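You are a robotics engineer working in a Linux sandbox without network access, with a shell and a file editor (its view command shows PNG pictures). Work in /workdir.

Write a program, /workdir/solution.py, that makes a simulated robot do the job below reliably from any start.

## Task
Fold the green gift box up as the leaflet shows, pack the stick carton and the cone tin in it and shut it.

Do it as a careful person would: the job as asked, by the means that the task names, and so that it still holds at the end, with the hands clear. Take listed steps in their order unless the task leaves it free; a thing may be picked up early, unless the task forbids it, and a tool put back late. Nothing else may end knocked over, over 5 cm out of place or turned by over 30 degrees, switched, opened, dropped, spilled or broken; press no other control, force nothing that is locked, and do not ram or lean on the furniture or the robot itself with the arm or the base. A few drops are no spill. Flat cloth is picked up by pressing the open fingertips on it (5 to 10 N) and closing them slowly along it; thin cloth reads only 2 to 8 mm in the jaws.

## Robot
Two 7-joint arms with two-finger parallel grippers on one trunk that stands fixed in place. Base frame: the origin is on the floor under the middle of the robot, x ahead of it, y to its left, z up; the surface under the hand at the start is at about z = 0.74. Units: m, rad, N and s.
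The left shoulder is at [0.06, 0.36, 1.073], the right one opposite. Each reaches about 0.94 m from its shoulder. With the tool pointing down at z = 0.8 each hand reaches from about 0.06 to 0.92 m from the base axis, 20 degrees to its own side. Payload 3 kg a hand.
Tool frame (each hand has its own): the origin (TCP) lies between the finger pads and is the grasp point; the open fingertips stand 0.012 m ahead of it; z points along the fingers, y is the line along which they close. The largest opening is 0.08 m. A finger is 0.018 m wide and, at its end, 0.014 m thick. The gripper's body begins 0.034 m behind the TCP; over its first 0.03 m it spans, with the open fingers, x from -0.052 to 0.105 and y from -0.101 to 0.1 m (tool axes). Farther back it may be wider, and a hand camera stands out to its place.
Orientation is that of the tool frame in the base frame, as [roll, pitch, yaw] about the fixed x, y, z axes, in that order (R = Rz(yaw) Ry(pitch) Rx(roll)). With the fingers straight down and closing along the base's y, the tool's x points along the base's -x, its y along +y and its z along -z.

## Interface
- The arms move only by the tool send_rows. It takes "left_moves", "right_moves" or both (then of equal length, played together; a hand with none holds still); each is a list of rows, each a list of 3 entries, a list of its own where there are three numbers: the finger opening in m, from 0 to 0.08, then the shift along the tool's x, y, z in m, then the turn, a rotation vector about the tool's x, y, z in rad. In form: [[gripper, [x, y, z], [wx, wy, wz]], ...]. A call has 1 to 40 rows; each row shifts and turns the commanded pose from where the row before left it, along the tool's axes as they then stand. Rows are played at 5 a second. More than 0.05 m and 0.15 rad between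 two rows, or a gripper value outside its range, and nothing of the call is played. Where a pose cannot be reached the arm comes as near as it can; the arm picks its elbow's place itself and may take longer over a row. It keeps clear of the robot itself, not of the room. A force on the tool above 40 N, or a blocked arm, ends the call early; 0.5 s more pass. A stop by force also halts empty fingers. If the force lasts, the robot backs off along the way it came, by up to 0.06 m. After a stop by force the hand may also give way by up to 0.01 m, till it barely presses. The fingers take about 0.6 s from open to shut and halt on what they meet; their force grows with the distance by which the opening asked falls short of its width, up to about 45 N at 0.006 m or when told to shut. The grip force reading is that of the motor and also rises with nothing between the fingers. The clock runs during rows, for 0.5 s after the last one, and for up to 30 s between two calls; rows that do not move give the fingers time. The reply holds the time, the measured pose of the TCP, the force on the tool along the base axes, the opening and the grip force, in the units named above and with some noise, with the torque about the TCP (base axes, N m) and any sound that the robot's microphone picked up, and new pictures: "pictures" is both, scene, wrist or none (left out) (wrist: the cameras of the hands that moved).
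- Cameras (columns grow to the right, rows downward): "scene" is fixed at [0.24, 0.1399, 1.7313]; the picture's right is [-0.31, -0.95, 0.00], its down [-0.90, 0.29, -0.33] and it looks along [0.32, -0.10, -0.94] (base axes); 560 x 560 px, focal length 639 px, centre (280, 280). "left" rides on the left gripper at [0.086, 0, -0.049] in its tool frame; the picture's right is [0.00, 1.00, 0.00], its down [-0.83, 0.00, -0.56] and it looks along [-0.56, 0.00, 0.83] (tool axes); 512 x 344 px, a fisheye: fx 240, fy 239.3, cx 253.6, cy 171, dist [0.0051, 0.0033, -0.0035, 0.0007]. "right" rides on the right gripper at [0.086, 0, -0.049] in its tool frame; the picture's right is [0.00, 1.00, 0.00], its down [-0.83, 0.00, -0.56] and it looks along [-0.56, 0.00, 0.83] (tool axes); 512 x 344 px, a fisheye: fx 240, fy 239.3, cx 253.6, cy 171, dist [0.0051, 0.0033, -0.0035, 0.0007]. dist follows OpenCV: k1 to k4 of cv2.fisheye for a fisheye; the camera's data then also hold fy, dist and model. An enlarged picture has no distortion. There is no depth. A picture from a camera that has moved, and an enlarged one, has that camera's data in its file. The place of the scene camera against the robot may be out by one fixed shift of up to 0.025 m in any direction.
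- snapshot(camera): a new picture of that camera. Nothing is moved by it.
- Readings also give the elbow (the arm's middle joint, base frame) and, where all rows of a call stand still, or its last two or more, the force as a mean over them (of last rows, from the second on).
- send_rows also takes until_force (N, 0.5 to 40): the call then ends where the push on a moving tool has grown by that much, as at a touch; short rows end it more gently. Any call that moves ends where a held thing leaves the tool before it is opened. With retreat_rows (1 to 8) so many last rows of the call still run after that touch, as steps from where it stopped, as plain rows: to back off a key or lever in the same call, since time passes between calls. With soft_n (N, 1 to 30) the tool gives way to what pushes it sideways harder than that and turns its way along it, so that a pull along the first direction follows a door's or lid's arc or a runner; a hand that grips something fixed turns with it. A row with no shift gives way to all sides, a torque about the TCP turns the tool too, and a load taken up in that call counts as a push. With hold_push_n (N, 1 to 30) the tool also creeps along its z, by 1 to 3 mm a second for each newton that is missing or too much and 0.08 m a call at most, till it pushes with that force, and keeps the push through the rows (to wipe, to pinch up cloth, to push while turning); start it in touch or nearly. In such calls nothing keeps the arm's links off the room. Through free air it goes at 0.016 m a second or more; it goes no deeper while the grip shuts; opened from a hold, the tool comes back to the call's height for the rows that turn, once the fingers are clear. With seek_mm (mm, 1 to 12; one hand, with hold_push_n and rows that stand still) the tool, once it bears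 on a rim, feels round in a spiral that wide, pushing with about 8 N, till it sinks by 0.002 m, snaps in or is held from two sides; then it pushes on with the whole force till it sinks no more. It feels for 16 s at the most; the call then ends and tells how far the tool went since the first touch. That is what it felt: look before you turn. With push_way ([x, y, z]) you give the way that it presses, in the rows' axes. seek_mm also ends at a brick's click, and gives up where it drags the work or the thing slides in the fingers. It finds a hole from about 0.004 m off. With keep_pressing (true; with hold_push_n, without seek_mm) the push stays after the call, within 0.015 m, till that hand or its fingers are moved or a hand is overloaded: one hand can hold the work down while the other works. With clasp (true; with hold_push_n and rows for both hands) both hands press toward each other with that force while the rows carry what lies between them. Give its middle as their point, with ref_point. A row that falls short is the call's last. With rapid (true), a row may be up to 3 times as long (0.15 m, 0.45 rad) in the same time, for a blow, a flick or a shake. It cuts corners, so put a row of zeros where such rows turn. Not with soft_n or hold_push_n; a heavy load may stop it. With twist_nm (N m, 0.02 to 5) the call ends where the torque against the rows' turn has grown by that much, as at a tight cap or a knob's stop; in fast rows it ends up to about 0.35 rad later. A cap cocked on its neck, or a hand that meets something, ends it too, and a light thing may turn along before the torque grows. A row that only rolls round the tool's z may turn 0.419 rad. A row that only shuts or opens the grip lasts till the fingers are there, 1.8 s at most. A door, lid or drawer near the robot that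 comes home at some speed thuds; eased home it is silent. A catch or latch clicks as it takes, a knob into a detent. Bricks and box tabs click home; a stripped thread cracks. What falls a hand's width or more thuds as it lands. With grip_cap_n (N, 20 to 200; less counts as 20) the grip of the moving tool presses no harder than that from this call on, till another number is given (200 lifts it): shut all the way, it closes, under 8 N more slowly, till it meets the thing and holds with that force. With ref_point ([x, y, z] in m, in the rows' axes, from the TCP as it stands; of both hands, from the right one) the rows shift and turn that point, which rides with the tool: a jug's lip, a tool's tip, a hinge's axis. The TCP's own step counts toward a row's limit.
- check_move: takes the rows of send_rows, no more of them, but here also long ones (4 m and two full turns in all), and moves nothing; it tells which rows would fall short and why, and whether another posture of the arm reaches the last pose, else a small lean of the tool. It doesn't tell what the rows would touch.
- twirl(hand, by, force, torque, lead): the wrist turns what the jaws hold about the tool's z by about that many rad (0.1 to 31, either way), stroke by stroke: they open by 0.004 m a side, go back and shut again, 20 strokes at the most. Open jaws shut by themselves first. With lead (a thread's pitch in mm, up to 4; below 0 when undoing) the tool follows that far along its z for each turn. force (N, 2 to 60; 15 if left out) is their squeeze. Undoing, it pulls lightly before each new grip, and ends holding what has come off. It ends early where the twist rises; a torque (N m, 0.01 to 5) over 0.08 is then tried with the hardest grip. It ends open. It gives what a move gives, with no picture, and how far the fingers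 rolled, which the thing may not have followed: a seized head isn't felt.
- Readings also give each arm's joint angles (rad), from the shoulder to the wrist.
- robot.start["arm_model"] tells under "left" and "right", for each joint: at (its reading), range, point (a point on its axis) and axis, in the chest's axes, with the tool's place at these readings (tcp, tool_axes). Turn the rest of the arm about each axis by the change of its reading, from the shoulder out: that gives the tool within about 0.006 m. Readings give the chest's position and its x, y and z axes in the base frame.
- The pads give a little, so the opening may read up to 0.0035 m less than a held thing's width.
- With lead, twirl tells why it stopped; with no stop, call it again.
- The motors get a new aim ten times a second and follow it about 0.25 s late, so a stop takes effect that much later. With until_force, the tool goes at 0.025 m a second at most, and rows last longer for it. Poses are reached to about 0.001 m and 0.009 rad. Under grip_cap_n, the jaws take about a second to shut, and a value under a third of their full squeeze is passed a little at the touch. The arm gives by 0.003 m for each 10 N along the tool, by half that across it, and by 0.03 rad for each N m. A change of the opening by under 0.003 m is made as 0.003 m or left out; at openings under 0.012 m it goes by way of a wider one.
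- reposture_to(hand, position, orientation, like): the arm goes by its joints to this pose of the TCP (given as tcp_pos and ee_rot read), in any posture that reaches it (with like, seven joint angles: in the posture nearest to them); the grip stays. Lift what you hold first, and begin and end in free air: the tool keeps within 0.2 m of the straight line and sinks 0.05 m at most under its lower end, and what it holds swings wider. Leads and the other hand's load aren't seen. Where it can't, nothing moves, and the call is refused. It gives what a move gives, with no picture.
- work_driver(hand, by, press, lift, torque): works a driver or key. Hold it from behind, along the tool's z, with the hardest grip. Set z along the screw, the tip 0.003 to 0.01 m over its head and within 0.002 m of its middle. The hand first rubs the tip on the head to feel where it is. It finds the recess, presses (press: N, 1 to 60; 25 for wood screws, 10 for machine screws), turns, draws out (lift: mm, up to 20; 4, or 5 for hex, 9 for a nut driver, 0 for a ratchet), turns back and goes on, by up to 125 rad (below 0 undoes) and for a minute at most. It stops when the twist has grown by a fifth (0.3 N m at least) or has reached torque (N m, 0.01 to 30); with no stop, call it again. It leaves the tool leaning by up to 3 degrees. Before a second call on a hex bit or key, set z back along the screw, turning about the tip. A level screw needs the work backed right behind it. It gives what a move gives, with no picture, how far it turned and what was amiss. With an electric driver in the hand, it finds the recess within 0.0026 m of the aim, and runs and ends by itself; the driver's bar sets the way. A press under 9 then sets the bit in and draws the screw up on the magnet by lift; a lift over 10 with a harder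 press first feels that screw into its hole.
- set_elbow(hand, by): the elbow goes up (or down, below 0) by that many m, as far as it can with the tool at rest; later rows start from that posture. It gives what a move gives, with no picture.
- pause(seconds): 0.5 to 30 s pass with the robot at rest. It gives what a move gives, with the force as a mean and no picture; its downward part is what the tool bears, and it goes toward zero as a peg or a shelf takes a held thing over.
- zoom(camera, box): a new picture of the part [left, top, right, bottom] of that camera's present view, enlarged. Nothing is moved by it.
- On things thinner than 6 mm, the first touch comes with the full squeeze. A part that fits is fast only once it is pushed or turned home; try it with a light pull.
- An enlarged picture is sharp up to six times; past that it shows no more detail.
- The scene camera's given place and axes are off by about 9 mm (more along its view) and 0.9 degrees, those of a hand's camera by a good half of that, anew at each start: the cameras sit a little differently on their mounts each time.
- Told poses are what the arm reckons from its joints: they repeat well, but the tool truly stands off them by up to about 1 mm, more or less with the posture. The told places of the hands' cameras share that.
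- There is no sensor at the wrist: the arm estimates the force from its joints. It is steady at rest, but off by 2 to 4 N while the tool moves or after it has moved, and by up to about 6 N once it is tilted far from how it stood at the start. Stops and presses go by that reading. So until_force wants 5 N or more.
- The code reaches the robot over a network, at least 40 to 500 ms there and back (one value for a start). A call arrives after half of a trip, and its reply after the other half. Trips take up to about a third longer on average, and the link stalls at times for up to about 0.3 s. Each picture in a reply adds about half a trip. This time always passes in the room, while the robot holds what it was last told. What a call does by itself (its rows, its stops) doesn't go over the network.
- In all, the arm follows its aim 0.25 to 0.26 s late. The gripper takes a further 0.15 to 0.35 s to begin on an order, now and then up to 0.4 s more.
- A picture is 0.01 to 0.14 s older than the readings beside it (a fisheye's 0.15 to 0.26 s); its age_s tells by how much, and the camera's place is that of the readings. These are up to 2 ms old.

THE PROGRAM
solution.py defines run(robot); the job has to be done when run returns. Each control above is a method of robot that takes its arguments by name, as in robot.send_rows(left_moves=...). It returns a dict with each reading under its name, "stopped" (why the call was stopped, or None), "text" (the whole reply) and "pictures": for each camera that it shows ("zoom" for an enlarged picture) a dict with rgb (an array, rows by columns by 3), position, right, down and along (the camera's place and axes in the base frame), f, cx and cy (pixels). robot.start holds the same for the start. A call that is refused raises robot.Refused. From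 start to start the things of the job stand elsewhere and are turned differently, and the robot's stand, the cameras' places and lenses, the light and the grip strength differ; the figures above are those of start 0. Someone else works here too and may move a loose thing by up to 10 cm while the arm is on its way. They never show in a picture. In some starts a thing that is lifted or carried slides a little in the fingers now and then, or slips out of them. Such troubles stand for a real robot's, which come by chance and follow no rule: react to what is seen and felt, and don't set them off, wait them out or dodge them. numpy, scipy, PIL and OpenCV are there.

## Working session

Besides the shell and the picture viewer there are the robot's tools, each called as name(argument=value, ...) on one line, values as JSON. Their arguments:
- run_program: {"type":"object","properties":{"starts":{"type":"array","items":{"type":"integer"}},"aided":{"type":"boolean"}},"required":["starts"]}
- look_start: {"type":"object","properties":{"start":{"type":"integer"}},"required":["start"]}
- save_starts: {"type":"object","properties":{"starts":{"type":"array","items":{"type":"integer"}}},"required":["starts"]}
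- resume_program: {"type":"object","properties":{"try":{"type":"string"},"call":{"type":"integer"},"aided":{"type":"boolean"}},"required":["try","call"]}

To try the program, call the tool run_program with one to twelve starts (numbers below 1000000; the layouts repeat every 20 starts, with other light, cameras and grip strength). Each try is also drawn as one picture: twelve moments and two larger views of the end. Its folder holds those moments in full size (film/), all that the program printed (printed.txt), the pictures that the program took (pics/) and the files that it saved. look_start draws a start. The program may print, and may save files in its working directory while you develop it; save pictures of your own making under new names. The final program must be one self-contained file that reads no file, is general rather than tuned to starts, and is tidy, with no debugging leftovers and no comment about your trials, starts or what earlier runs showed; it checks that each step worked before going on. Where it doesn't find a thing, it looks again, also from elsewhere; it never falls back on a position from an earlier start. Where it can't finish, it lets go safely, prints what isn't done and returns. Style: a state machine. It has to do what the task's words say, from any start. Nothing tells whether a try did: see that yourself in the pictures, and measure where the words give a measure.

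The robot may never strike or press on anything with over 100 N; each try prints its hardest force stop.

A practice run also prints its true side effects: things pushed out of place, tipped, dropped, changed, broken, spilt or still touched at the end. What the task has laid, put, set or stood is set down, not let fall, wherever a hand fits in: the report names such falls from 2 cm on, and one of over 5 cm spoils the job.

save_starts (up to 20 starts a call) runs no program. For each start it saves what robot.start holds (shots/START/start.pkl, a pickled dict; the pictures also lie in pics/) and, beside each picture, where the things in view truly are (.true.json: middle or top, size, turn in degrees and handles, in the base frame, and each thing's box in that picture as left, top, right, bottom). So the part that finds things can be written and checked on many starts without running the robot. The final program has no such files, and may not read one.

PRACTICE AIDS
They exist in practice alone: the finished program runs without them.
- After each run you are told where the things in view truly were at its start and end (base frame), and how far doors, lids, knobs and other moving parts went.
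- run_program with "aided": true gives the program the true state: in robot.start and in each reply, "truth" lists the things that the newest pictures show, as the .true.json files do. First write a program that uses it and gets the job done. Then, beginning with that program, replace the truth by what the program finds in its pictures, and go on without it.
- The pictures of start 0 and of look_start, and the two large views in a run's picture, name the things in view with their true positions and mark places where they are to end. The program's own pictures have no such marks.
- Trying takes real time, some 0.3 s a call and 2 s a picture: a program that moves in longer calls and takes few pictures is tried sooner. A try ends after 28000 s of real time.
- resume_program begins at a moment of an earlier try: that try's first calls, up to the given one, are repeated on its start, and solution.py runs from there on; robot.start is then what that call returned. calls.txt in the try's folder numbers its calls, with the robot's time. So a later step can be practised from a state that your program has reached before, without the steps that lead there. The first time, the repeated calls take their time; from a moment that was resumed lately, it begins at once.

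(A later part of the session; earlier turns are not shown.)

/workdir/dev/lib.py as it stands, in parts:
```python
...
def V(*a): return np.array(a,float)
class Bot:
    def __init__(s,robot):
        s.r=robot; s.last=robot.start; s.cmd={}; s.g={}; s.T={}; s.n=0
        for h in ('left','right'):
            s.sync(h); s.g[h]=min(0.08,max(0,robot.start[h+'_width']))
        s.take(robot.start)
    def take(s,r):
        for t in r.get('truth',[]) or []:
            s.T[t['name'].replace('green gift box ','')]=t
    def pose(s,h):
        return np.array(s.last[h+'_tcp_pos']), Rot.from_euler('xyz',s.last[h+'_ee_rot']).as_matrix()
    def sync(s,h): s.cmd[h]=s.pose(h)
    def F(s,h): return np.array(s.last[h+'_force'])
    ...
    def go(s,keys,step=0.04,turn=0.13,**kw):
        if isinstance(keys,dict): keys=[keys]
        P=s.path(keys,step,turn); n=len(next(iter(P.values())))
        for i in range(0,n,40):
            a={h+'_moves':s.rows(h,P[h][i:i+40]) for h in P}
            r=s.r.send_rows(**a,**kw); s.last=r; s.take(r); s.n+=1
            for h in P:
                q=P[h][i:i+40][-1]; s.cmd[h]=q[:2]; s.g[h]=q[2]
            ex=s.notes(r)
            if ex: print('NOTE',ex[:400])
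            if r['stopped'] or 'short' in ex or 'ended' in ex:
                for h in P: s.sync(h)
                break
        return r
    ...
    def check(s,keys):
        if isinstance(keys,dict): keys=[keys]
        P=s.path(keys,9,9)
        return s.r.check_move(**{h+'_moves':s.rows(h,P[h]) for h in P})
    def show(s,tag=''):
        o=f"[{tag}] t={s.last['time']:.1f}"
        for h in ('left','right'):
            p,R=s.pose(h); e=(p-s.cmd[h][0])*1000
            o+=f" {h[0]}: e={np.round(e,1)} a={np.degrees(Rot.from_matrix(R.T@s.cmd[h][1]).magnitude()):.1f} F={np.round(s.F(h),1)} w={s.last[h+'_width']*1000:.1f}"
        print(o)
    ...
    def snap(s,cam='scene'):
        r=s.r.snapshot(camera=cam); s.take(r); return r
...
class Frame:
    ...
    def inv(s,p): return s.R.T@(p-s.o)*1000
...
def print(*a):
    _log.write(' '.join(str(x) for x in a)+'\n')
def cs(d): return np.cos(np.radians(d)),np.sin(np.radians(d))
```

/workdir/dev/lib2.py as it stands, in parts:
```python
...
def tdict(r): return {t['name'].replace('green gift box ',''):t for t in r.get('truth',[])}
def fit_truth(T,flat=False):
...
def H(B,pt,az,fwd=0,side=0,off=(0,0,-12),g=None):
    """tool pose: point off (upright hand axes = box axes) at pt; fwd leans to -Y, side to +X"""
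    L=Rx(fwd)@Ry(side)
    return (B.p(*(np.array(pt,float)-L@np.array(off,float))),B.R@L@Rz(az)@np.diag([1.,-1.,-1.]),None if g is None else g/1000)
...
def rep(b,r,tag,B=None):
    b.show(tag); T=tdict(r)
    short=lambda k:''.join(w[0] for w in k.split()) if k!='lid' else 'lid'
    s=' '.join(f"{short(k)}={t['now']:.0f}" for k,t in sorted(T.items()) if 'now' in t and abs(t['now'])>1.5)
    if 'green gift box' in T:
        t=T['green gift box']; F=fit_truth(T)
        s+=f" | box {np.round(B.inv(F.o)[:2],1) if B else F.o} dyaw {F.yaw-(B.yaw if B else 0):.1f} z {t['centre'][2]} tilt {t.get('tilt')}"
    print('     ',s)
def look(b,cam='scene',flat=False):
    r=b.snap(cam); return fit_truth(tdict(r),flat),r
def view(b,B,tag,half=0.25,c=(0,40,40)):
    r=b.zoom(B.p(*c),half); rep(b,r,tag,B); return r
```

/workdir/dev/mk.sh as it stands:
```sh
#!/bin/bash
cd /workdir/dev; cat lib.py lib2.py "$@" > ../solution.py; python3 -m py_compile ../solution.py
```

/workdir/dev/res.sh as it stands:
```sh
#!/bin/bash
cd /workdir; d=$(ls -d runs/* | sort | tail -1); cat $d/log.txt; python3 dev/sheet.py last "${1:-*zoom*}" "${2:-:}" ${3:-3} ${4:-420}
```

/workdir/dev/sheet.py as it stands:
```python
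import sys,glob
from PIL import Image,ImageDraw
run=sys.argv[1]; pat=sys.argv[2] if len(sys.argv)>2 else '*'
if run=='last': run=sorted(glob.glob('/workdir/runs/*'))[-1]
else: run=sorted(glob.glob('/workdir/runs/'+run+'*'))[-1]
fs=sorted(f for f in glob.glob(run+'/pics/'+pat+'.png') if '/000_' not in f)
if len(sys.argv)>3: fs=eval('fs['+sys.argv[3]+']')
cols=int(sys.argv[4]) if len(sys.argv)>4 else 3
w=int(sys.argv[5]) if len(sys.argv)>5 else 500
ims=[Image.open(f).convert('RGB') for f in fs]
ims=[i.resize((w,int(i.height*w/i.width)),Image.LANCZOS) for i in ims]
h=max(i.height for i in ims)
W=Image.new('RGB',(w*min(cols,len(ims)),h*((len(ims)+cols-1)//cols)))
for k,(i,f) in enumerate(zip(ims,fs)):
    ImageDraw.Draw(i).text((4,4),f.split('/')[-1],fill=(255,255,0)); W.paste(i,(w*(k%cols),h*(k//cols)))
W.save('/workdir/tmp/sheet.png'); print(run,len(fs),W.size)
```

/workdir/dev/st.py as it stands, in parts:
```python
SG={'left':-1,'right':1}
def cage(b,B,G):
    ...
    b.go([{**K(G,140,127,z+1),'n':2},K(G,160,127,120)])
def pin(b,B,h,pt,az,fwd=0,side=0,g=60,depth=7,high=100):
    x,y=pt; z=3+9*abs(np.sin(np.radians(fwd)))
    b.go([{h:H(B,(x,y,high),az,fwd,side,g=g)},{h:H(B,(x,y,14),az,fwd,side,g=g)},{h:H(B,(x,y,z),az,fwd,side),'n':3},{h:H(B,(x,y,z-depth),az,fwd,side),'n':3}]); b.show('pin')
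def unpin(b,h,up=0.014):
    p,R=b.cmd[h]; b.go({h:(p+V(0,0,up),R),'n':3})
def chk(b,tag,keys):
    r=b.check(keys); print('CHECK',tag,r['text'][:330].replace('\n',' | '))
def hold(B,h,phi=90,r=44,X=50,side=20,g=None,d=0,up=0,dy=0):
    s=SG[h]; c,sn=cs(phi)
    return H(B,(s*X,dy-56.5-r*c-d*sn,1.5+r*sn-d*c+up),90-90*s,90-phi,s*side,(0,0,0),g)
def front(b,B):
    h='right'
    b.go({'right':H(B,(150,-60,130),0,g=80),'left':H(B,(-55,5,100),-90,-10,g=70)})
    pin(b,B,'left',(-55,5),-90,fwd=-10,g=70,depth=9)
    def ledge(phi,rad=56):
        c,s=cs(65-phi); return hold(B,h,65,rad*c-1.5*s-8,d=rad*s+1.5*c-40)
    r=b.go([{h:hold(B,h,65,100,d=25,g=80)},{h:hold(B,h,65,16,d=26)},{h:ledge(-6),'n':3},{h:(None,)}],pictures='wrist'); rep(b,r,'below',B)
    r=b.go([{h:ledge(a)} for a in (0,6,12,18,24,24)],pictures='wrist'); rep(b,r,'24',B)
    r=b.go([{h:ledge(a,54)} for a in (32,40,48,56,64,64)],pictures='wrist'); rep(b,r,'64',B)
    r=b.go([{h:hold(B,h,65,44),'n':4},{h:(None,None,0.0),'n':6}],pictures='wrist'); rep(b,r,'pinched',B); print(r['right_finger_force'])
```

```bash
cd /workdir/dev; python3 - <<'E'
s=open('lib.py').read()
s=s.replace("""                for h in P: s.sync(h)
                break""","""                for h in (s.cmd if r['stopped'] and 'limit' in r['stopped'] else P): s.sync(h)
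                if s.strict and 'until_force' not in kw: s.show('ABORT'); raise Abort()
                break""")
s=s.replace("class Bot:\n","class Abort(Exception): pass\nclass Bot:\n    strict=False\n")
open('lib.py','w').write(s)
E
cat > e13.py <<'E'
def run(robot):
    b=Bot(robot); B=fit_truth(b.T,True); X=35
    b.go({'right':H(B,(150,-130,130),-90,g=0),'left':H(B,(-55,35,130),-90,-20,g=70)})
    for xl in (35,15,-5,-25):
        chk(b,xl,{'right':H(B,(X,-128,0),-90,g=0),'left':H(B,(xl,35,3),-90,-20,g=70)})
    pin(b,B,'left',(0,35),-90,fwd=-20,g=70,depth=9)
    st={'B':B,'z':None}
    def trial(name,az,fwd,off,g,push,dz,angs):
        B=st['B']; P=lambda y,z: H(B,(X,y,z),az,fwd,0,off,g)
        if st.get('az')!=az: b.go([{'right':(b.cmd['right'][0]+V(0,0,0.02),)},{'right':P(-126,25)}]); st['az']=az
        b.go([{'right':P(-122,8)},{'right':P(-121,-1.5),'n':3},{'right':(None,),'n':1}])
        p,R=b.pose('right'); z0=-1.5+(p-b.cmd['right'][0])[2]*1000; z=z0+dz
        b.go([{'right':P(-121,z),'n':1},{'right':P(-116.7+push,z),'n':5},{'right':(None,),'n':1}]); 
        e=(b.pose('right')[0]-b.cmd['right'][0])*1000; F=b.F('right')
        r0=60.2-push
        r=b.go([{'right':P(-56.5-r0*cs(a)[0],z+r0*cs(a)[1])} for a in angs]+[{'right':(None,),'n':1}],pictures='wrist'); T=tdict(r)
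        N=fit_truth(T); print(name,'z0 %.1f e'%z0,np.round(e,1),'F',F,'-> fw',T.get('front wall',{}).get('now'),'bw',T.get('back wall',{}).get('now'),'F',b.F('right'),'moved',np.round(B.inv(N.o)[:2],1),round(N.yaw-B.yaw,1))
        b.go([{'right':P(-126,14),'n':2}]); r=b.snap('right'); st['B']=fit_truth(tdict(r))
    S=[1,2,4,6,9,12]; Q=[4,12]
    trial('side slow',-90,0,(0,9,-12),0,3.5,0.5,S)
    trial('side fast',-90,0,(0,9,-12),0,3.5,0.5,Q)
    trial('side 3 slow',-90,3,(0,-9,-12),0,3.5-18,0.5,S) if 0 else None
    trial('side hard',-90,0,(0,9,-12),0,5.5,0.5,S)
    trial('side soft',-90,0,(0,9,-12),0,2,0.5,S)
    trial('side lean4',-90,4,(0,9,-12+1.26),0,3.5,0.3,S)
    trial('side lean-4',-90,-4,(0,9,-12),0,3.5,0.3,S)
    trial('back',0,0,(0,14,-12),0,3.5,0.5,S)
    trial('back fast',0,0,(0,14,-12),0,3.5,0.5,Q)
E
./mk.sh st.py e13.py
```

```text
(no output)
```

run_program(starts=[4], aided=true)

```text
start 4: the program ran to its end; ended at 60 s after 48 calls; force stops 3, the hardest at 40 N; side effects: gift mailer is still touched; picture: runs/020_start4/film.png
truly, at the start (base frame, m): green gift box middle [0.448, -0.044, 0.741], turned -95.0 degrees; stick carton middle [0.468, 0.299, 0.749], turned -74.0 degrees; green gift box inside top [0.452, -0.044, 0.743], turned -95.0 degrees; cone tin middle [0.533, -0.411, 0.749], turned -62.0 degrees; green gift box left back ear middle [0.545, 0.078, 0.741], turned to 0.0 degrees (shut 90.0, open 0.0); green gift box left lid wing middle [0.631, 0.061, 0.741], turned to 0.0 degrees (shut 90.0, open 0.0); green gift box left wall top middle [0.463, 0.128, 0.741], turned to 0.0 degrees (shut 90.0, open 0.0); green gift box left inner wall middle [0.465, 0.161, 0.741], turned to 0.0 degrees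 (shut 90.0, open 0.0); green gift box left outer wall middle [0.46, 0.094, 0.741], turned to 0.0 degrees (shut 90.0, open 0.0); green gift box right back ear middle [0.523, -0.181, 0.742], turned to -0.0 degrees (shut 90.0, open 0.0); green gift box back wall middle [0.535, -0.051, 0.741], turned to 0.0 degrees (shut 90.0, open 0.0); green gift box lid middle [0.62, -0.058, 0.742], turned to -0.0 degrees (shut 90.0, open 0.0); green gift box right inner wall middle [0.431, -0.249, 0.741], turned to 0.0 degrees (shut 90.0, open 0.0); green gift box right wall top middle [0.434, -0.216, 0.741], turned to 0.0 degrees (shut 90.0, open 0.0); green gift box right outer wall middle [0.437, -0.183, 0.741], turned to -0.0 degrees (shut 90.0, open 0.0); green gift box right lid wing middle [0.611, -0.177, 0.742], turned to 0.0 degrees (shut 90.0, open 0.0)
truly, at the end (base frame, m): green gift box middle [0.47, -0.047, 0.742], turned -93.0 degrees; stick carton middle [0.468, 0.299, 0.749], turned -74.0 degrees; green gift box inside top [0.474, -0.047, 0.743], turned -93.0 degrees; cone tin middle [0.533, -0.411, 0.749], turned -62.0 degrees; green gift box back wall middle [0.557, -0.051, 0.742], turned to -0.0 degrees (shut 90.0, open 0.0); green gift box front wall middle [0.383, -0.043, 0.742], turned to 0.9 degrees (shut 90.0, open 0.0); green gift box right front ear middle [0.378, -0.172, 0.742], turned to 0.0 degrees (shut 90.0, open 0.0); green gift box right outer wall middle [0.463, -0.186, 0.742], turned to 0.0 degrees (shut 90.0, open 0.0); green gift box left outer wall middle [0.477, 0.092, 0.742], turned to 0.0 degrees (shut 90.0, open 0.0); green gift box right back ear middle [0.549, -0.181, 0.742], turned to 0.0 degrees (shut 90.0, open 0.0); green gift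 box left back ear middle [0.562, 0.079, 0.742], turned to 0.0 degrees (shut 90.0, open 0.0); green gift box lid middle [0.642, -0.055, 0.742], turned to 0.0 degrees (shut 90.0, open 0.0); green gift box left front ear middle [0.391, 0.087, 0.742], turned to 0.0 degrees (shut 90.0, open 0.0); green gift box right wall top middle [0.462, -0.22, 0.742], turned to -0.0 degrees (shut 90.0, open 0.0); green gift box left wall top middle [0.479, 0.126, 0.742], turned to 0.0 degrees (shut 90.0, open 0.0); green gift box right lid wing middle [0.637, -0.175, 0.742], turned to 0.0 degrees (shut 90.0, open 0.0)
truly, parts that move: green gift box left back ear turns from 90 (shut) to 0 (open) degrees: 0 at the start, 0 to 0 on the way, 0 at the end; green gift box left lid wing turns from 90 (shut) to 0 (open) degrees: 0 at the start, 0 to 0 on the way, 0 at the end; green gift box left wall top turns from 90 (shut) to 0 (open) degrees: 0 at the start, 0 to 0 on the way, 0 at the end; green gift box left inner wall turns from 90 (shut) to 0 (open) degrees: 0 at the start, 0 to 0 on the way, 0 at the end; green gift box left outer wall turns from 90 (shut) to 0 (open) degrees: 0 at the start, 0 to 0 on the way, 0 at the end; green gift box right back ear turns from 90 (shut) to 0 (open) degrees: -0 at the start, -0 to -0 on the way, 0 at the end; green gift box back wall turns from 90 (shut) to 0 (open) degrees: 0 at the start, 0 to 2.4 on the way, -0 at the end; green gift box lid turns from 90 (shut) to 0 (open) degrees: -0 at the start, -0 to -0 on the way, 0 at the end
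```

```bash
cd /workdir; cat $(ls -d runs/* | tail -1)/log.txt
```

```text
CHECK 35 every row is in reach
CHECK 15 every row is in reach
CHECK -5 every row is in reach
CHECK -25 every row is in reach
[pin] t=5.1 l: e=[ 0.3 -0.6  8.7] a=0.3 F=[-8.2  6.1 24.8] w=70.0 r: e=[-0.6  0.  -0.3] a=0.1 F=[1.  0.7 0. ] w=0.0
NOTE stopped in row 5 (right hand): the force on the tool passed its limit at 40 N (the readings are from after the stop); the commanded pose is now the measured one
NOTE stopped in row 2 (right hand): the force on the tool passed its limit at 40 N (the readings are from after the stop); the commanded pose is now the measured one
side slow z0 -1.5 e [0. 0. 0.] F [ 1.1  0.9 -2.1] -> fw -0.0 bw 0.0 F [ 0.1 -0.4 -2.9] moved [0.2 4.5] 0.4
side fast z0 -0.4 e [ 0.6  0.1 -0.5] F [-0.4  0.2 -0.3] -> fw 0.0 bw -0.0 F [ 0.7  0.8 -3.2] moved [-0.1  4.6] 0.3
side hard z0 -0.1 e [ 0.4 -0.7 -0.7] F [-1.6 -0.1 -1.3] -> fw 0.1 bw -0.0 F [-0.8 -0.9 -3.1] moved [-0.1  6.6] 0.3
NOTE stopped in row 5 (right hand): the force on the tool passed its limit at 40 N (the readings are from after the stop); the commanded pose is now the measured one
side soft z0 -1.5 e [-1.9  0.5  0.7] F [-5.6  1.1  4.7] -> fw 0.1 bw 0.0 F [-1.3  0.7 -2.9] moved [0.2 2.6] 0.2
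side lean4 z0 2.3 e [-0.7 -0.2 -0.4] F [-4.6 -0.9 -0.1] -> fw 3.1 bw 2.4 F [-4.   1.1 -3.3] moved [0.8 4.1] 0.5
side lean-4 z0 -0.6 e [-8.8  1.   1. ] F [ 0.5  0.1 -2.3] -> fw 0.9 bw -0.0 F [ 0.1 -0.6 -2.2] moved [0.2 0. ] -0.0
back z0 0.3 e [-14.6   1.7  -0.4] F [-17.3  -6.2  12.6] -> fw 0.9 bw -0.0 F [-1.2 -4.2 -3.2] moved [ 0.  -0.4] 0.2
back fast z0 0.2 e [-16.4   1.8  -0.5] F [-20.6  -4.5  16.8] -> fw 0.9 bw 0.0 F [-0.5 -3.6 -3.4] moved [-0.   0.6] -0.2
```

```bash
cd /workdir/dev; python3 - <<'E'
s=open('st.py').read()
a=s.index('def pin(');c=s.index('def unpin')
s=s[:a]+'''def pin(b,B,h,pt,az,fwd=0,side=0,g=60,depth=7,high=100,z0=3):
    x,y=pt; z=z0+9*abs(np.sin(np.radians(fwd))); P=lambda z:H(B,(x,y,z),az,fwd,side,g=g)
    b.go(([{h:P(high)}] if high else [])+[{h:P(z+10)},{h:P(z+2.5),'n':2},{h:P(z-2),'n':4},{h:P(z-depth),'n':2}])
    if b.F(h)[2]<12: b.show('WEAK PIN')
'''+s[c:]
open('st.py','w').write(s)
E
cat > e13.py <<'E'
def run(robot):
    b=Bot(robot); B=fit_truth(b.T,True); X=30
    b.go({'right':H(B,(150,-130,130),-90,g=0),'left':H(B,(20,35,130),-90,-20,g=70)})
    st={'B':B,'z':None}
    def trial(name,az,fwd,off,g,push,dz,angs):
        B=st['B']; P=lambda y,z: H(B,(X,y,z),az,fwd,0,off,g)
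        if b.F('left')[2]<15: pin(b,B,'left',(20,35),-90,fwd=-20,g=70,depth=10,high=0)
        if st.get('az')!=az: b.go([{'right':(b.cmd['right'][0]+V(0,0,0.02),)},{'right':P(-126,25)}]); st['az']=az
        b.go([{'right':P(-122,8)},{'right':P(-121,2.5),'n':2},{'right':P(-121,-1.5),'n':4},{'right':(None,),'n':1}])
        p,R=b.pose('right'); z0=-1.5+(p-b.cmd['right'][0])[2]*1000; z=z0+dz
        b.go([{'right':P(-119,z),'n':1},{'right':P(-116.7+push,z),'n':6},{'right':(None,),'n':1}]); 
        e=(b.pose('right')[0]-b.cmd['right'][0])*1000; F=b.F('right')
        r0=60.2-push
        r=b.go([{'right':P(-56.5-r0*cs(a)[0],z+r0*cs(a)[1])} for a in angs]+[{'right':(None,),'n':1}],pictures='wrist'); T=tdict(r)
        N=fit_truth(T); print(name,'z0 %.1f e'%z0,np.round(e,1),'F',F,'-> fw',T.get('front wall',{}).get('now'),'bw',T.get('back wall',{}).get('now'),'F',b.F('right'),'moved',np.round(B.inv(N.o)[:2],1),round(N.yaw-B.yaw,1),'pin',b.F('left')[2])
        b.go([{'right':P(-126,14),'n':2}]); r=b.snap('right'); st['B']=fit_truth(tdict(r))
    S=[1,2,4,6,9,12]; Q=[4,12]
    trial('side slow',-90,0,(0,9,-12),0,3.5,0.8,S)
    trial('side fast',-90,0,(0,9,-12),0,3.5,0.8,Q)
    trial('side hard',-90,0,(0,9,-12),0,5.5,0.8,S)
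    trial('side soft',-90,0,(0,9,-12),0,2,0.8,S)
    trial('side lean4',-90,4,(0,9,-12+1.26),0,3.5,0.5,S)
    trial('side lean-4',-90,-4,(0,9,-12),0,3.5,0.8,S)
    trial('side open',-90,0,(0,9,-12),30,3.5,0.8,S)
    trial('corner',-60,0,(0,14.8,-12),0,3.5,0.8,S)
    trial('side slow',-90,0,(0,9,-12),0,3.5,0.3,S)
E
./mk.sh st.py e13.py
```

```text
(no output)
```

run_program(starts=[4], aided=true)

```text
start 4: the program ran to its end; ended at 80 s after 52 calls; force stops 2, the hardest at 40 N; side effects: gift mailer is still touched; picture: runs/021_start4/film.png
truly, at the start (base frame, m): green gift box middle [0.448, -0.044, 0.741], turned -95.0 degrees; stick carton middle [0.468, 0.299, 0.749], turned -74.0 degrees; green gift box inside top [0.452, -0.044, 0.743], turned -95.0 degrees; cone tin middle [0.533, -0.411, 0.749], turned -62.0 degrees; green gift box left back ear middle [0.545, 0.078, 0.741], turned to 0.0 degrees (shut 90.0, open 0.0); green gift box left lid wing middle [0.631, 0.061, 0.741], turned to 0.0 degrees (shut 90.0, open 0.0); green gift box left wall top middle [0.463, 0.128, 0.741], turned to 0.0 degrees (shut 90.0, open 0.0); green gift box left inner wall middle [0.465, 0.161, 0.741], turned to 0.0 degrees (shut 90.0, open 0.0); green gift box left outer wall middle [0.46, 0.094, 0.741], turned to 0.0 degrees (shut 90.0, open 0.0); green gift box right back ear middle [0.523, -0.181, 0.742], turned to -0.0 degrees (shut 90.0, open 0.0); green gift box back wall middle [0.535, -0.051, 0.741], turned to 0.0 degrees (shut 90.0, open 0.0); green gift box lid middle [0.62, -0.058, 0.742], turned to -0.0 degrees (shut 90.0, open 0.0); green gift box right inner wall middle [0.431, -0.249, 0.741], turned to 0.0 degrees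 (shut 90.0, open 0.0); green gift box right wall top middle [0.434, -0.216, 0.741], turned to 0.0 degrees (shut 90.0, open 0.0); green gift box right outer wall middle [0.437, -0.183, 0.741], turned to -0.0 degrees (shut 90.0, open 0.0); green gift box right lid wing middle [0.611, -0.177, 0.742], turned to 0.0 degrees (shut 90.0, open 0.0)
truly, at the end (base frame, m): green gift box middle [0.463, -0.05, 0.741], turned -93.0 degrees; stick carton middle [0.468, 0.299, 0.749], turned -74.0 degrees; green gift box inside top [0.467, -0.05, 0.743], turned -93.0 degrees; cone tin middle [0.533, -0.411, 0.749], turned -62.0 degrees; green gift box back wall middle [0.55, -0.055, 0.742], turned to 0.0 degrees (shut 90.0, open 0.0); green gift box front wall middle [0.377, -0.045, 0.742], turned to 0.3 degrees (shut 90.0, open 0.0); green gift box right front ear middle [0.37, -0.175, 0.742], turned to -0.0 degrees (shut 90.0, open 0.0); green gift box right back ear middle [0.542, -0.185, 0.742], turned to 0.1 degrees (shut 90.0, open 0.0); green gift box right outer wall middle [0.455, -0.189, 0.742], turned to 0.1 degrees (shut 90.0, open 0.0); green gift box lid middle [0.635, -0.06, 0.742], turned to -0.0 degrees (shut 90.0, open 0.0); green gift box right wall top middle [0.454, -0.223, 0.742], turned to -0.0 degrees (shut 90.0, open 0.0); green gift box left back ear middle [0.556, 0.075, 0.742], turned to 0.0 degrees (shut 90.0, open 0.0); green gift box left outer wall middle [0.471, 0.089, 0.742], turned to 0.0 degrees (shut 90.0, open 0.0); green gift box right lid wing middle [0.629, -0.179, 0.742], turned to 0.1 degrees (shut 90.0, open 0.0); green gift box left front ear middle [0.385, 0.084, 0.742], turned to -0.0 degrees (shut 90.0, open 0.0); green gift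 box right inner wall middle [0.452, -0.256, 0.742], turned to -0.0 degrees (shut 90.0, open 0.0)
truly, parts that move: green gift box left back ear turns from 90 (shut) to 0 (open) degrees: 0 at the start, 0 to 0 on the way, 0 at the end; green gift box left lid wing turns from 90 (shut) to 0 (open) degrees: 0 at the start, 0 to 0 on the way, 0 at the end; green gift box left wall top turns from 90 (shut) to 0 (open) degrees: 0 at the start, 0 to 0 on the way, 0 at the end; green gift box left inner wall turns from 90 (shut) to 0 (open) degrees: 0 at the start, 0 to 0 on the way, 0 at the end; green gift box left outer wall turns from 90 (shut) to 0 (open) degrees: 0 at the start, 0 to 0.2 on the way, 0 at the end; green gift box right back ear turns from 90 (shut) to 0 (open) degrees: -0 at the start, -0 to 0.1 on the way, 0.1 at the end; green gift box back wall turns from 90 (shut) to 0 (open) degrees: 0 at the start, 0 to 1.4 on the way, 0 at the end; green gift box lid turns from 90 (shut) to 0 (open) degrees: -0 at the start, -0.1 to 0.1 on the way, -0 at the end
```

```bash
cd /workdir; cat $(ls -d runs/* | tail -1)/log.txt
```

```text
side slow z0 -0.3 e [-2.5  0.2 -0.4] F [-6.2  0.6  0.6] -> fw 0.6 bw 0.1 F [ 1.5 -0.5 -1.7] moved [0.8 2.1] 0.2 pin 23.2
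NOTE stopped in row 8 (left hand): the force on the tool passed its limit at 40 N (the readings are from after the stop); the commanded pose is now the measured one
side fast z0 -0.2 e [0. 0. 0.] F [ 0.7  0.3 -1.5] -> fw 0.6 bw 0.0 F [ 0.9  1.1 -1.8] moved [0.9 3.3] 0.6 pin 3.5
NOTE stopped in row 8 (left hand): the force on the tool passed its limit at 40 N (the readings are from after the stop); the commanded pose is now the measured one
side hard z0 -0.2 e [0. 0. 0.] F [ 0.7 -0.8 -0.5] -> fw 0.7 bw 0.0 F [ 0.3  0.8 -2.8] moved [1.4 5.7] 0.2 pin 3.0
side soft z0 -0.2 e [-1.6 -0.3 -0.4] F [-5.3 -0.1 -2.3] -> fw 0.6 bw 0.0 F [ 0.7  1.7 -2.7] moved [0.9 1.5] 0.2 pin 25.1
side lean4 z0 2.4 e [-3.2 -0.3 -0.8] F [-8.8  1.1 -0.1] -> fw 6.8 bw 1.0 F [-7.2  2.  -4.9] moved [0.5 1.2] 0.2 pin 23.2
NOTE right hand out of reach, approached as far as the arm can: row 5 (row 5: the arm would meet the other arm; short by 0.003 m and 0.0 rad)
side lean-4 z0 -0.2 e [-5.  -0.  -0.5] F [-0.9  0.7 -0.5] -> fw 0.1 bw 0.1 F [ 0.7 -1.8 -0.6] moved [0.2 0. ] 0.1 pin 22.7
side open z0 -0.2 e [-4.3 -0.1 -0.7] F [-10.1   0.1   1.5] -> fw 6.8 bw 1.2 F [-10.1  -0.2  -3.5] moved [-0.1  1. ] 0.0 pin 22.2
corner z0 -0.2 e [-3.2 -0.4 -0.7] F [-7.8 -0.2  0.7] -> fw 6.4 bw 1.4 F [-5.4  1.  -5.2] moved [0. 0.] 0.0 pin 22.3
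side slow z0 -0.1 e [-4.3 -0.3 -0.3] F [-8.7  1.9  1.8] -> fw 6.8 bw 1.0 F [-9.5  0.4 -4. ] moved [-0.   0.4] 0.0 pin 21.7
```

```bash
cd /workdir/dev; python3 - <<'E'
s=open('st.py').read()
a=s.index('def pin(')
s=s[:a]+'''def chk(b,tag,keys):
    r=b.check(keys); print('CHECK',tag,r['text'][:230].replace('\\n',' | '))
def shift(P,d): return (P[0]+d,)+tuple(P[1:])
def pin(b,B,h,pt,az,fwd=0,side=0,g=60,depth=11,high=100,z0=3):
    x,y=pt; z=z0+9*abs(np.sin(np.radians(fwd))); P=lambda z:H(B,(x,y,z),az,fwd,side,g=g)
    w=V(0.06,-0.36*SG[h],0)-P(z)[0]; w[2]=0; w=0.00042*w/np.linalg.norm(w)
    b.go(([{h:P(high)}] if high else [])+[{h:P(z+10)},{h:P(z+2.5),'n':2},{h:P(z),'n':2},{h:shift(P(z-2.5),2.5*w),'n':2},{h:shift(P(z-depth),depth*w),'n':3}]); b.show('pin')
    b.pinned=(h,P(z+3))
def unpin(b,up=None):
    h,P=b.pinned; b.go([{h:P,'n':3}]+([{h:shift(P,V(0,0,up/1000))}] if up else []))
def lift(b,B,h,hinge,u,L,az,half,lean,end,r_end,g=0,push=3.6,high=60,lean0=0,thick=18):
    u=V(*u,0); o=V(*hinge,0); off=-half*u+V(0,0,-12)
    P=lambda r,z,ln=lean0: H(B,o+r*u+V(0,0,z),az,-u[1]*ln,u[0]*ln,off,g)
    zz=thick*np.sin(np.radians(lean0))
    b.go([{h:P(L+7,high)},{h:P(L+6,10)},{h:P(L+5,zz+2.5),'n':2},{h:P(L+5,zz-1.5),'n':4},{h:(None,)}])
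    z=zz-1.5+(b.pose(h)[0]-b.cmd[h][0])[2]*1000+0.7
    r=L-2.5; b.go([{h:P(L+3,z)},{h:P(r,z),'n':5},{h:(None,)}])
    for i in range(3):
        e=(b.pose(h)[0]-b.cmd[h][0])@(B.R@u)*1000
        print('   edge z %.1f r %.1f e %.1f F'%(z,r,e),b.F(h))
        if e>1.3: break
        r-=2; b.go([{h:P(r,z),'n':2},{h:(None,)}])
    o=o+(r+e-L)*u; r0=L-push; ks=[{h:P(r0,z)}]
    for a in [1,2.5,4.5,7,10,14,18,23,29,35]+list(range(42,end,7))+[end,end]:
        c,s=cs(a); rr=np.interp(a,[25,65],[r0,r_end]); t=np.interp(a,[40,70],[0,1.5])
        ks.append({h:P(rr*c+t*s,np.interp(a,[0,40],[z,1.5])+rr*s-t*c,np.interp(a,[8,55],[lean0,lean]))})
    return ks,P
def front(b,B):
    b.go({'right':H(B,(130,-130,130),-90,g=0),'left':H(B,(-20,25,130),-90,-20,g=70)})
    pin(b,B,'left',(0,25),-90,fwd=-20,g=70,high=0)
    ks,P=lift(b,B,'right',(35,-56.5),(0,-1),60.2,-90,9,28,113,45)
    r=b.go(ks[:9],pictures='wrist'); rep(b,r,'23',B)
    r=b.go(ks[9:],pictures='wrist'); rep(b,r,'113',B)
    b.go([{'right':P(20,50,28),'step':0.01},{'right':P(30,120,10)}]); view(b,B,'front')
    unpin(b,90)
def back(b,B):
    b.go([{'left':H(B,(-15,-12,110),-90,12)},{'right':H(B,(230,-60,150),-90)},{'right':H(B,(200,200,130),-90)}])
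    pin(b,B,'left',(-15,-12),-90,fwd=12,g=70,high=0)
    h='right'
    ks,P=lift(b,B,h,(20,227.5),(0,1),54.1,-90,9,8,95,40,high=90)
    r=b.go(ks[:9],pictures='wrist'); rep(b,r,'23',B)
    r=b.go(ks[9:],pictures='wrist'); rep(b,r,'95',B)
    b.go([{h:P(22,45,8),'step':0.01},{h:P(22,90,0)}])
    def G(y,z,g=None,fwd=0): return H(B,(25,y,z+38),0,fwd,10,(0,0,0),g)
    b.go([{h:G(227.5,70,60)},{h:G(227.5,2.5)},{h:(None,None,0.0),'n':6}]); view(b,B,'tuck pinched')
    def D(al,be): return G(56.5+61.2*cs(al)[0]+109.8*cs(be)[0],1.5+61.2*cs(al)[1]+109.8*cs(be)[1])
    b.go([{h:D(a,c)} for a,c in ((2,2),(5,4),(9,6),(14,8),(20,9),(27,9),(35,9),(45,8),(45,8))]); view(b,B,'45')
    b.go([{h:D(a,c)} for a,c in ((55,7),(65,6),(75,5),(85,4),(95,2),(104,1),(113,0),(113,0))]); view(b,B,'113')
    b.go([{h:D(a,0)} for a in (106,98,91,91)]+[{h:(None,None,0.06),'n':4},{h:shift(D(91,0),V(0,0,0.06))}]); view(b,B,'rest')
'''
open('st.py','w').write(s)
E
cat > e14.py <<'E'
def run(robot):
    b=Bot(robot); B=fit_truth(b.T,True); b.strict=True
    try:
        cage(b,B,Frame([0.385,0],-90)); B,r=look(b,flat=True); print(B.o,B.yaw)
        front(b,B); B,r=look(b,flat=True); back(b,B)
    except Abort: view(b,B,'abort')
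E
./mk.sh st.py e14.py
```

```text
(no output)
```

run_program(starts=[3], aided=true)

```text
start 3: the program ran to its end; ended at 23 s after 11 calls; force stops 1, the hardest at 40 N; side effects: gift mailer is still touched; picture: runs/022_start3/film.png
truly, at the start (base frame, m): green gift box middle [0.414, 0.024, 0.741], turned -93.0 degrees; stick carton middle [0.451, 0.382, 0.749], turned -108.0 degrees; green gift box inside top [0.418, 0.023, 0.743], turned -93.0 degrees; cone tin middle [0.603, -0.231, 0.749], turned 101.0 degrees; green gift box right lid wing middle [0.581, -0.104, 0.741], turned to 0.0 degrees (shut 90.0, open 0.0); green gift box right back ear middle [0.493, -0.11, 0.741], turned to 0.0 degrees (shut 90.0, open 0.0); green gift box right outer wall middle [0.407, -0.115, 0.741], turned to 0.0 degrees (shut 90.0, open 0.0); green gift box right wall top middle [0.405, -0.149, 0.741], turned to 0.0 degrees (shut 90.0, open 0.0); green gift box lid middle [0.586, 0.015, 0.741], turned to -0.0 degrees (shut 90.0, open 0.0); green gift box back wall middle [0.501, 0.019, 0.741], turned to -0.0 degrees (shut 90.0, open 0.0); green gift box right inner wall middle [0.404, -0.182, 0.741], turned to 0.0 degrees (shut 90.0, open 0.0); green gift box tuck flap middle [0.668, 0.011, 0.741], turned to -0.0 degrees (shut 90.0, open 0.0); green gift box left lid wing middle [0.593, 0.134, 0.741], turned to 0.0 degrees (shut 90.0, open 0.0); green gift box left back ear middle [0.506, 0.149, 0.741], turned to 0.0 degrees (shut 90.0, open 0.0); leaflet middle [0.818, -0.014, 0.873], turned -94.0 degrees; green gift box left inner wall middle [0.424, 0.23, 0.741], turned to 0.0 degrees (shut 90.0, open 0.0)
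truly, at the end (base frame, m): green gift box middle [0.388, 0.006, 0.741], turned -89.0 degrees; stick carton middle [0.451, 0.382, 0.749], turned -108.0 degrees; green gift box inside top [0.392, 0.006, 0.743], turned -89.0 degrees; cone tin middle [0.603, -0.231, 0.749], turned 101.0 degrees; green gift box front wall middle [0.301, 0.005, 0.742], turned to 0.6 degrees (shut 90.0, open 0.0); green gift box back wall middle [0.475, 0.007, 0.741], turned to 0.0 degrees (shut 90.0, open 0.0); green gift box right front ear middle [0.304, -0.125, 0.742], turned to 0.1 degrees (shut 90.0, open 0.0); green gift box left outer wall middle [0.387, 0.145, 0.742], turned to 0.2 degrees (shut 90.0, open 0.0); green gift box left back ear middle [0.472, 0.137, 0.742], turned to 0.3 degrees (shut 90.0, open 0.0); green gift box right back ear middle [0.475, -0.123, 0.742], turned to 0.1 degrees (shut 90.0, open 0.0); green gift box right outer wall middle [0.39, -0.133, 0.742], turned to 0.0 degrees (shut 90.0, open 0.0); green gift box lid middle [0.561, 0.008, 0.742], turned to 0.0 degrees (shut 90.0, open 0.0); green gift box left front ear middle [0.301, 0.135, 0.742], turned to 0.0 degrees (shut 90.0, open 0.0); green gift box left wall top middle [0.386, 0.179, 0.742], turned to -0.0 degrees (shut 90.0, open 0.0); green gift box right wall top middle [0.39, -0.167, 0.742], turned to 0.0 degrees (shut 90.0, open 0.0); green gift box left lid wing middle [0.56, 0.127, 0.742], turned to 0.2 degrees (shut 90.0, open 0.0)
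truly, parts that move: green gift box right lid wing turns from 90 (shut) to 0 (open) degrees: 0 at the start, 0 to 0 on the way, 0 at the end; green gift box right back ear turns from 90 (shut) to 0 (open) degrees: 0 at the start, 0 to 0.1 on the way, 0.1 at the end; green gift box right outer wall turns from 90 (shut) to 0 (open) degrees: 0 at the start, 0 to 0 on the way, 0 at the end; green gift box right wall top turns from 90 (shut) to 0 (open) degrees: 0 at the start, 0 to 0 on the way, 0 at the end; green gift box lid turns from 90 (shut) to 0 (open) degrees: -0 at the start, -0 to -0 on the way, 0 at the end; green gift box back wall turns from 90 (shut) to 0 (open) degrees: -0 at the start, -0 to -0 on the way, 0 at the end; green gift box right inner wall turns from 90 (shut) to 0 (open) degrees: 0 at the start, 0 to 0 on the way, 0 at the end; green gift box tuck flap turns from 90 (shut) to 0 (open) degrees: -0 at the start, -0 to -0 on the way, -0 at the end
```

```bash
cd /workdir/dev; ./res.sh '*zoom*' : 3 420
```

```text
[table] t=3.5 l: e=[0.1 0.3 1.7] a=0.0 F=[-1.3  0.6  6.2] w=0.0 r: e=[0.2 0.4 2.1] a=0.3 F=[-1.1  0.5  1.6] w=0.0
{'left': np.float64(0.20000099558659112), 'right': np.float64(0.6001652187668238)}
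[caged] t=5.6 l: e=[-0.1  0.6 -0.5] a=0.1 F=[ 1.2  1.5 -1.2] w=0.0 r: e=[-0.3  0.  -0. ] a=0.3 F=[0.  0.6 0.3] w=0.0
[moved] t=7.2 l: e=[ 0.5  0.7 -0.3] a=0.2 F=[1.3 2.5 0.1] w=0.0 r: e=[0.3 0.5 0.7] a=0.4 F=[ 1.3  0.1 -0.6] w=0.0
[0.3864 0.0055 0.74  ] -89.8058422688045
[pin] t=15.2 l: e=[ 3.3 -3.1 10.7] a=0.5 F=[-2.3 -1.9 26.5] w=69.4 r: e=[-0.1 -0.1  0. ] a=0.2 F=[0.3 0.1 0.3] w=0.0
   edge z 0.9 r 57.7 e 2.7 F [-8.9  2.3  1.2]
NOTE stopped in row 3 (left hand): the force on the tool passed its limit at 40 N (the readings are from after the stop); the commanded pose is now the measured one
[ABORT] t=22.1 l: e=[0. 0. 0.] a=0.0 F=[-0.3 -0.8  0. ] w=69.4 r: e=[0. 0. 0.] a=0.0 F=[ 0.5 -0.5 -0.7] w=0.0
[abort] t=22.1 l: e=[0. 0. 0.] a=0.0 F=[-0.3 -0.8  0. ] w=69.4 r: e=[0. 0. 0.] a=0.0 F=[ 0.5 -0.5 -0.7] w=0.0
       | box [-0.1  2. ] dyaw 0.5 z 0.741 tilt 0
/workdir/runs/022_start3 1 (420, 420)
```

```bash
cd /workdir/dev; python3 - <<'E'
s=open('st.py').read()
s=s.replace("high=100,z0=3):","high=100,z0=3,bias=(0,0)):").replace("shift(P(z-depth),depth*w),'n':3","shift(P(z-depth),depth*w+B.R@V(*bias,0)/1000),'n':3")
s=s.replace("fwd=-20,g=70,high=0)","fwd=-20,g=70,high=0,bias=(0,-2.2))").replace("fwd=12,g=70,high=0)","fwd=12,g=70,high=0,bias=(0,2.2))").replace("push=3.6","push=2.8").replace("r=L-2.5; b.go","r=L-2; b.go").replace("if e>1.3: break","if e>1.1: break")
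open('st.py','w').write(s)
E
cat > e14.py <<'E'
def run(robot):
    b=Bot(robot); B,r=look(b,flat=True); b.strict=True
    try:
        front(b,B); B,r=look(b,flat=True); back(b,B)
    except Abort: view(b,B,'abort')
E
./mk.sh st.py e14.py; cat ../runs/022*/calls.txt | cut -c1-100
```

```text
1 3.5 s send_rows
2 5.6 s send_rows
3 7.2 s send_rows
4 9.1 s send_rows
5 9.5 s snapshot
6 11.9 s send_rows
7 15.2 s send_rows
8 18.4 s send_rows
9 20.7 s send_rows
10 22.1 s send_rows
11 22.7 s zoom
```

resume_program(try="022_start3", call=4, aided=true)

```text
start 3: the program ran to its end; ended at 32 s after 10 calls; force stops 0; side effects: gift mailer is still touched; picture: runs/023_start3/film.png
truly, at the start (base frame, m): green gift box middle [0.414, 0.024, 0.741], turned -93.0 degrees; stick carton middle [0.451, 0.382, 0.749], turned -108.0 degrees; green gift box inside top [0.418, 0.023, 0.743], turned -93.0 degrees; cone tin middle [0.603, -0.231, 0.749], turned 101.0 degrees; green gift box right lid wing middle [0.581, -0.104, 0.741], turned to 0.0 degrees (shut 90.0, open 0.0); green gift box right back ear middle [0.493, -0.11, 0.741], turned to 0.0 degrees (shut 90.0, open 0.0); green gift box right outer wall middle [0.407, -0.115, 0.741], turned to 0.0 degrees (shut 90.0, open 0.0); green gift box right wall top middle [0.405, -0.149, 0.741], turned to 0.0 degrees (shut 90.0, open 0.0); green gift box lid middle [0.586, 0.015, 0.741], turned to -0.0 degrees (shut 90.0, open 0.0); green gift box back wall middle [0.501, 0.019, 0.741], turned to -0.0 degrees (shut 90.0, open 0.0); green gift box right inner wall middle [0.404, -0.182, 0.741], turned to 0.0 degrees (shut 90.0, open 0.0); green gift box tuck flap middle [0.668, 0.011,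 0.741], turned to -0.0 degrees (shut 90.0, open 0.0); green gift box left lid wing middle [0.593, 0.134, 0.741], turned to 0.0 degrees (shut 90.0, open 0.0); green gift box left back ear middle [0.506, 0.149, 0.741], turned to 0.0 degrees (shut 90.0, open 0.0); leaflet middle [0.818, -0.014, 0.873], turned -94.0 degrees; green gift box left inner wall middle [0.424, 0.23, 0.741], turned to 0.0 degrees (shut 90.0, open 0.0)
truly, at the end (base frame, m): green gift box middle [0.386, 0.006, 0.741], turned -90.0 degrees; stick carton middle [0.451, 0.382, 0.749], turned -108.0 degrees; green gift box inside top [0.39, 0.006, 0.743], turned -90.0 degrees; cone tin middle [0.603, -0.231, 0.749], turned 101.0 degrees; green gift box back wall middle [0.473, 0.006, 0.741], turned to 0.0 degrees (shut 90.0, open 0.0); green gift box front wall middle [0.299, 0.005, 0.742], turned to 0.7 degrees (shut 90.0, open 0.0); green gift box left back ear middle [0.471, 0.136, 0.742], turned to 0.1 degrees (shut 90.0, open 0.0); green gift box right back ear middle [0.472, -0.124, 0.742], turned to 0.0 degrees (shut 90.0, open 0.0); green gift box lid middle [0.558, 0.006, 0.742], turned to 0.0 degrees (shut 90.0, open 0.0); green gift box left outer wall middle [0.385, 0.145, 0.741], turned to 0.0 degrees (shut 90.0, open 0.0); green gift box right outer wall middle [0.387, -0.133, 0.742], turned to 0.0 degrees (shut 90.0, open 0.0); green gift box right front ear middle [0.301, -0.125, 0.742], turned to 0.1 degrees (shut 90.0, open 0.0); green gift box left front ear middle [0.3, 0.135, 0.742], turned to 0.0 degrees (shut 90.0, open 0.0); green gift box left wall top middle [0.385, 0.178, 0.742], turned to -0.0 degrees (shut 90.0, open 0.0); green gift box right wall top middle [0.387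, -0.167, 0.742], turned to 0.0 degrees (shut 90.0, open 0.0); green gift box left lid wing middle [0.559, 0.126, 0.742], turned to 0.2 degrees (shut 90.0, open 0.0)
truly, parts that move: green gift box right lid wing turns from 90 (shut) to 0 (open) degrees: 0 at the start, 0 to 0 on the way, 0 at the end; green gift box right back ear turns from 90 (shut) to 0 (open) degrees: 0 at the start, 0 to 0 on the way, 0 at the end; green gift box right outer wall turns from 90 (shut) to 0 (open) degrees: 0 at the start, 0 to 0 on the way, 0 at the end; green gift box right wall top turns from 90 (shut) to 0 (open) degrees: 0 at the start, 0 to 0 on the way, 0 at the end; green gift box lid turns from 90 (shut) to 0 (open) degrees: -0 at the start, -0 to -0 on the way, 0 at the end; green gift box back wall turns from 90 (shut) to 0 (open) degrees: -0 at the start, -0 to -0 on the way, 0 at the end; green gift box right inner wall turns from 90 (shut) to 0 (open) degrees: 0 at the start, 0 to 0 on the way, 0 at the end; green gift box tuck flap turns from 90 (shut) to 0 (open) degrees: -0 at the start, -0 to -0 on the way, -0 at the end
```

```bash
cd /workdir/dev; ./res.sh '*zoom*' : 3 420
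```

```text
[pin] t=15.9 l: e=[ 6.8 -2.9 10.7] a=0.7 F=[ 3.6 -3.5 21.8] w=69.8 r: e=[-0.8 -1.   0.7] a=0.4 F=[ 0.3  0.8 -0.6] w=0.0
   edge z 1.2 r 58.2 e 2.8 F [-4.9  0.3  0.2]
[23] t=24.1 l: e=[ 6.7 -2.8 10.7] a=0.7 F=[ 3.7 -3.4 21.1] w=69.8 r: e=[-0.8  0.1  1.2] a=0.2 F=[ 0.3  0.7 -0.3] w=0.0
       | box [-0.1 -0. ] dyaw 0.1 z 0.741 tilt 0
[113] t=28.2 l: e=[ 6.6 -2.8 10.7] a=0.7 F=[ 2.7 -2.9 22.7] w=69.8 r: e=[-1.   0.2  1. ] a=0.4 F=[-0.3  1.3 -0.3] w=0.0
       | box [-0.1 -0.2] dyaw -0.1 z 0.741 tilt 0
NOTE right hand out of reach, approached as far as the arm can: row 7 (row 7: the arm would meet the other arm; short by 0.009 m and 0.035 rad)
[ABORT] t=30.6 l: e=[ 6.6 -2.7 10.7] a=0.7 F=[ 2.  -1.7 23.3] w=69.8 r: e=[0. 0. 0.] a=0.0 F=[0.2 0.4 0.1] w=0.0
[abort] t=30.6 l: e=[ 6.6 -2.7 10.7] a=0.7 F=[ 2.  -1.7 23.3] w=69.8 r: e=[0. 0. 0.] a=0.0 F=[0.2 0.4 0.1] w=0.0
       | box [-0.1 -0.2] dyaw -0.1 z 0.741 tilt 0
/workdir/runs/023_start3 1 (420, 420)
```

```bash
cd /workdir/dev; cat > e13.py <<'E'
def run(robot):
    b=Bot(robot); B,r=look(b,flat=True); X=25
    b.go({'right':H(B,(130,-130,130),-90,g=0),'left':H(B,(0,25,130),-90,-20,g=70)})
    st={'B':B,'z':None}
    def trial(name,az,fwd,off,g,push,dz,angs):
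        B=st['B']; P=lambda y,z: H(B,(X,y,z),az,fwd,0,off,g)
        if b.F('left')[2]<15: pin(b,B,'left',(10,25),-90,fwd=-20,g=70,high=0,depth=12,bias=(0,-2.2))
        if st.get('az')!=az: b.go([{'right':(b.cmd['right'][0]+V(0,0,0.02),)},{'right':P(-126,25)}]); st['az']=az
        b.go([{'right':P(-120,8)},{'right':P(-119,2.5),'n':2},{'right':P(-119,-1.5),'n':4},{'right':(None,),'n':1}])
        p,R=b.pose('right'); z0=-1.5+(p-b.cmd['right'][0])[2]*1000; z=z0+dz
        b.go([{'right':P(-118.5,z),'n':1},{'right':P(-116.7+push,z),'n':6},{'right':(None,),'n':1}]); 
        e=(b.pose('right')[0]-b.cmd['right'][0])*1000; F=b.F('right')
        r0=60.2-push
        r=b.go([{'right':P(-56.5-r0*cs(a)[0],z+r0*cs(a)[1])} for a in angs]+[{'right':(None,),'n':1}],pictures='wrist'); T=tdict(r)
        e2=(b.pose('right')[0]-b.cmd['right'][0])*1000
        N=fit_truth(T); print(name,push,dz,'z0 %.1f e'%z0,np.round(e,1),'F',F,'-> fw',T.get('front wall',{}).get('now'),'bw',T.get('back wall',{}).get('now'),'e',np.round(e2,1),'F',b.F('right'),'moved',np.round(B.inv(N.o)[:2],1),'pin',b.F('left'))
        b.go([{'right':P(-126,14),'n':2}])
        if np.linalg.norm(B.inv(N.o)[:2])>1.2: r=b.snap('right'); st['B']=fit_truth(tdict(r))
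    S=[1,2,4,6,9,12]; Q=[4,12]; T=[1,2,3]
    for push,dz,A,n in ((3.5,-0.7,T,'3deg'),(3.5,-0.7,S,'slow'),(3.5,-0.7,Q,'fast'),(2.5,-0.7,S,'slow'),(2.5,-0.7,Q,'fast'),(1.5,-0.7,Q,'fast'),(4.5,-0.7,S,'slow'),(4.5,1,S,'slow'),(3.5,1,S,'slow')):
        trial(n,-90,0,(0,9,-12),0,push,dz,A)
    trial('lean4',-90,4,(0,9,-12+1.26),0,2.5,-0.5,S)
    trial('corner',-60,0,(0,14.8,-12),0,2.5,-0.7,S)
E
./mk.sh st.py e13.py
```

```text
(no output)
```

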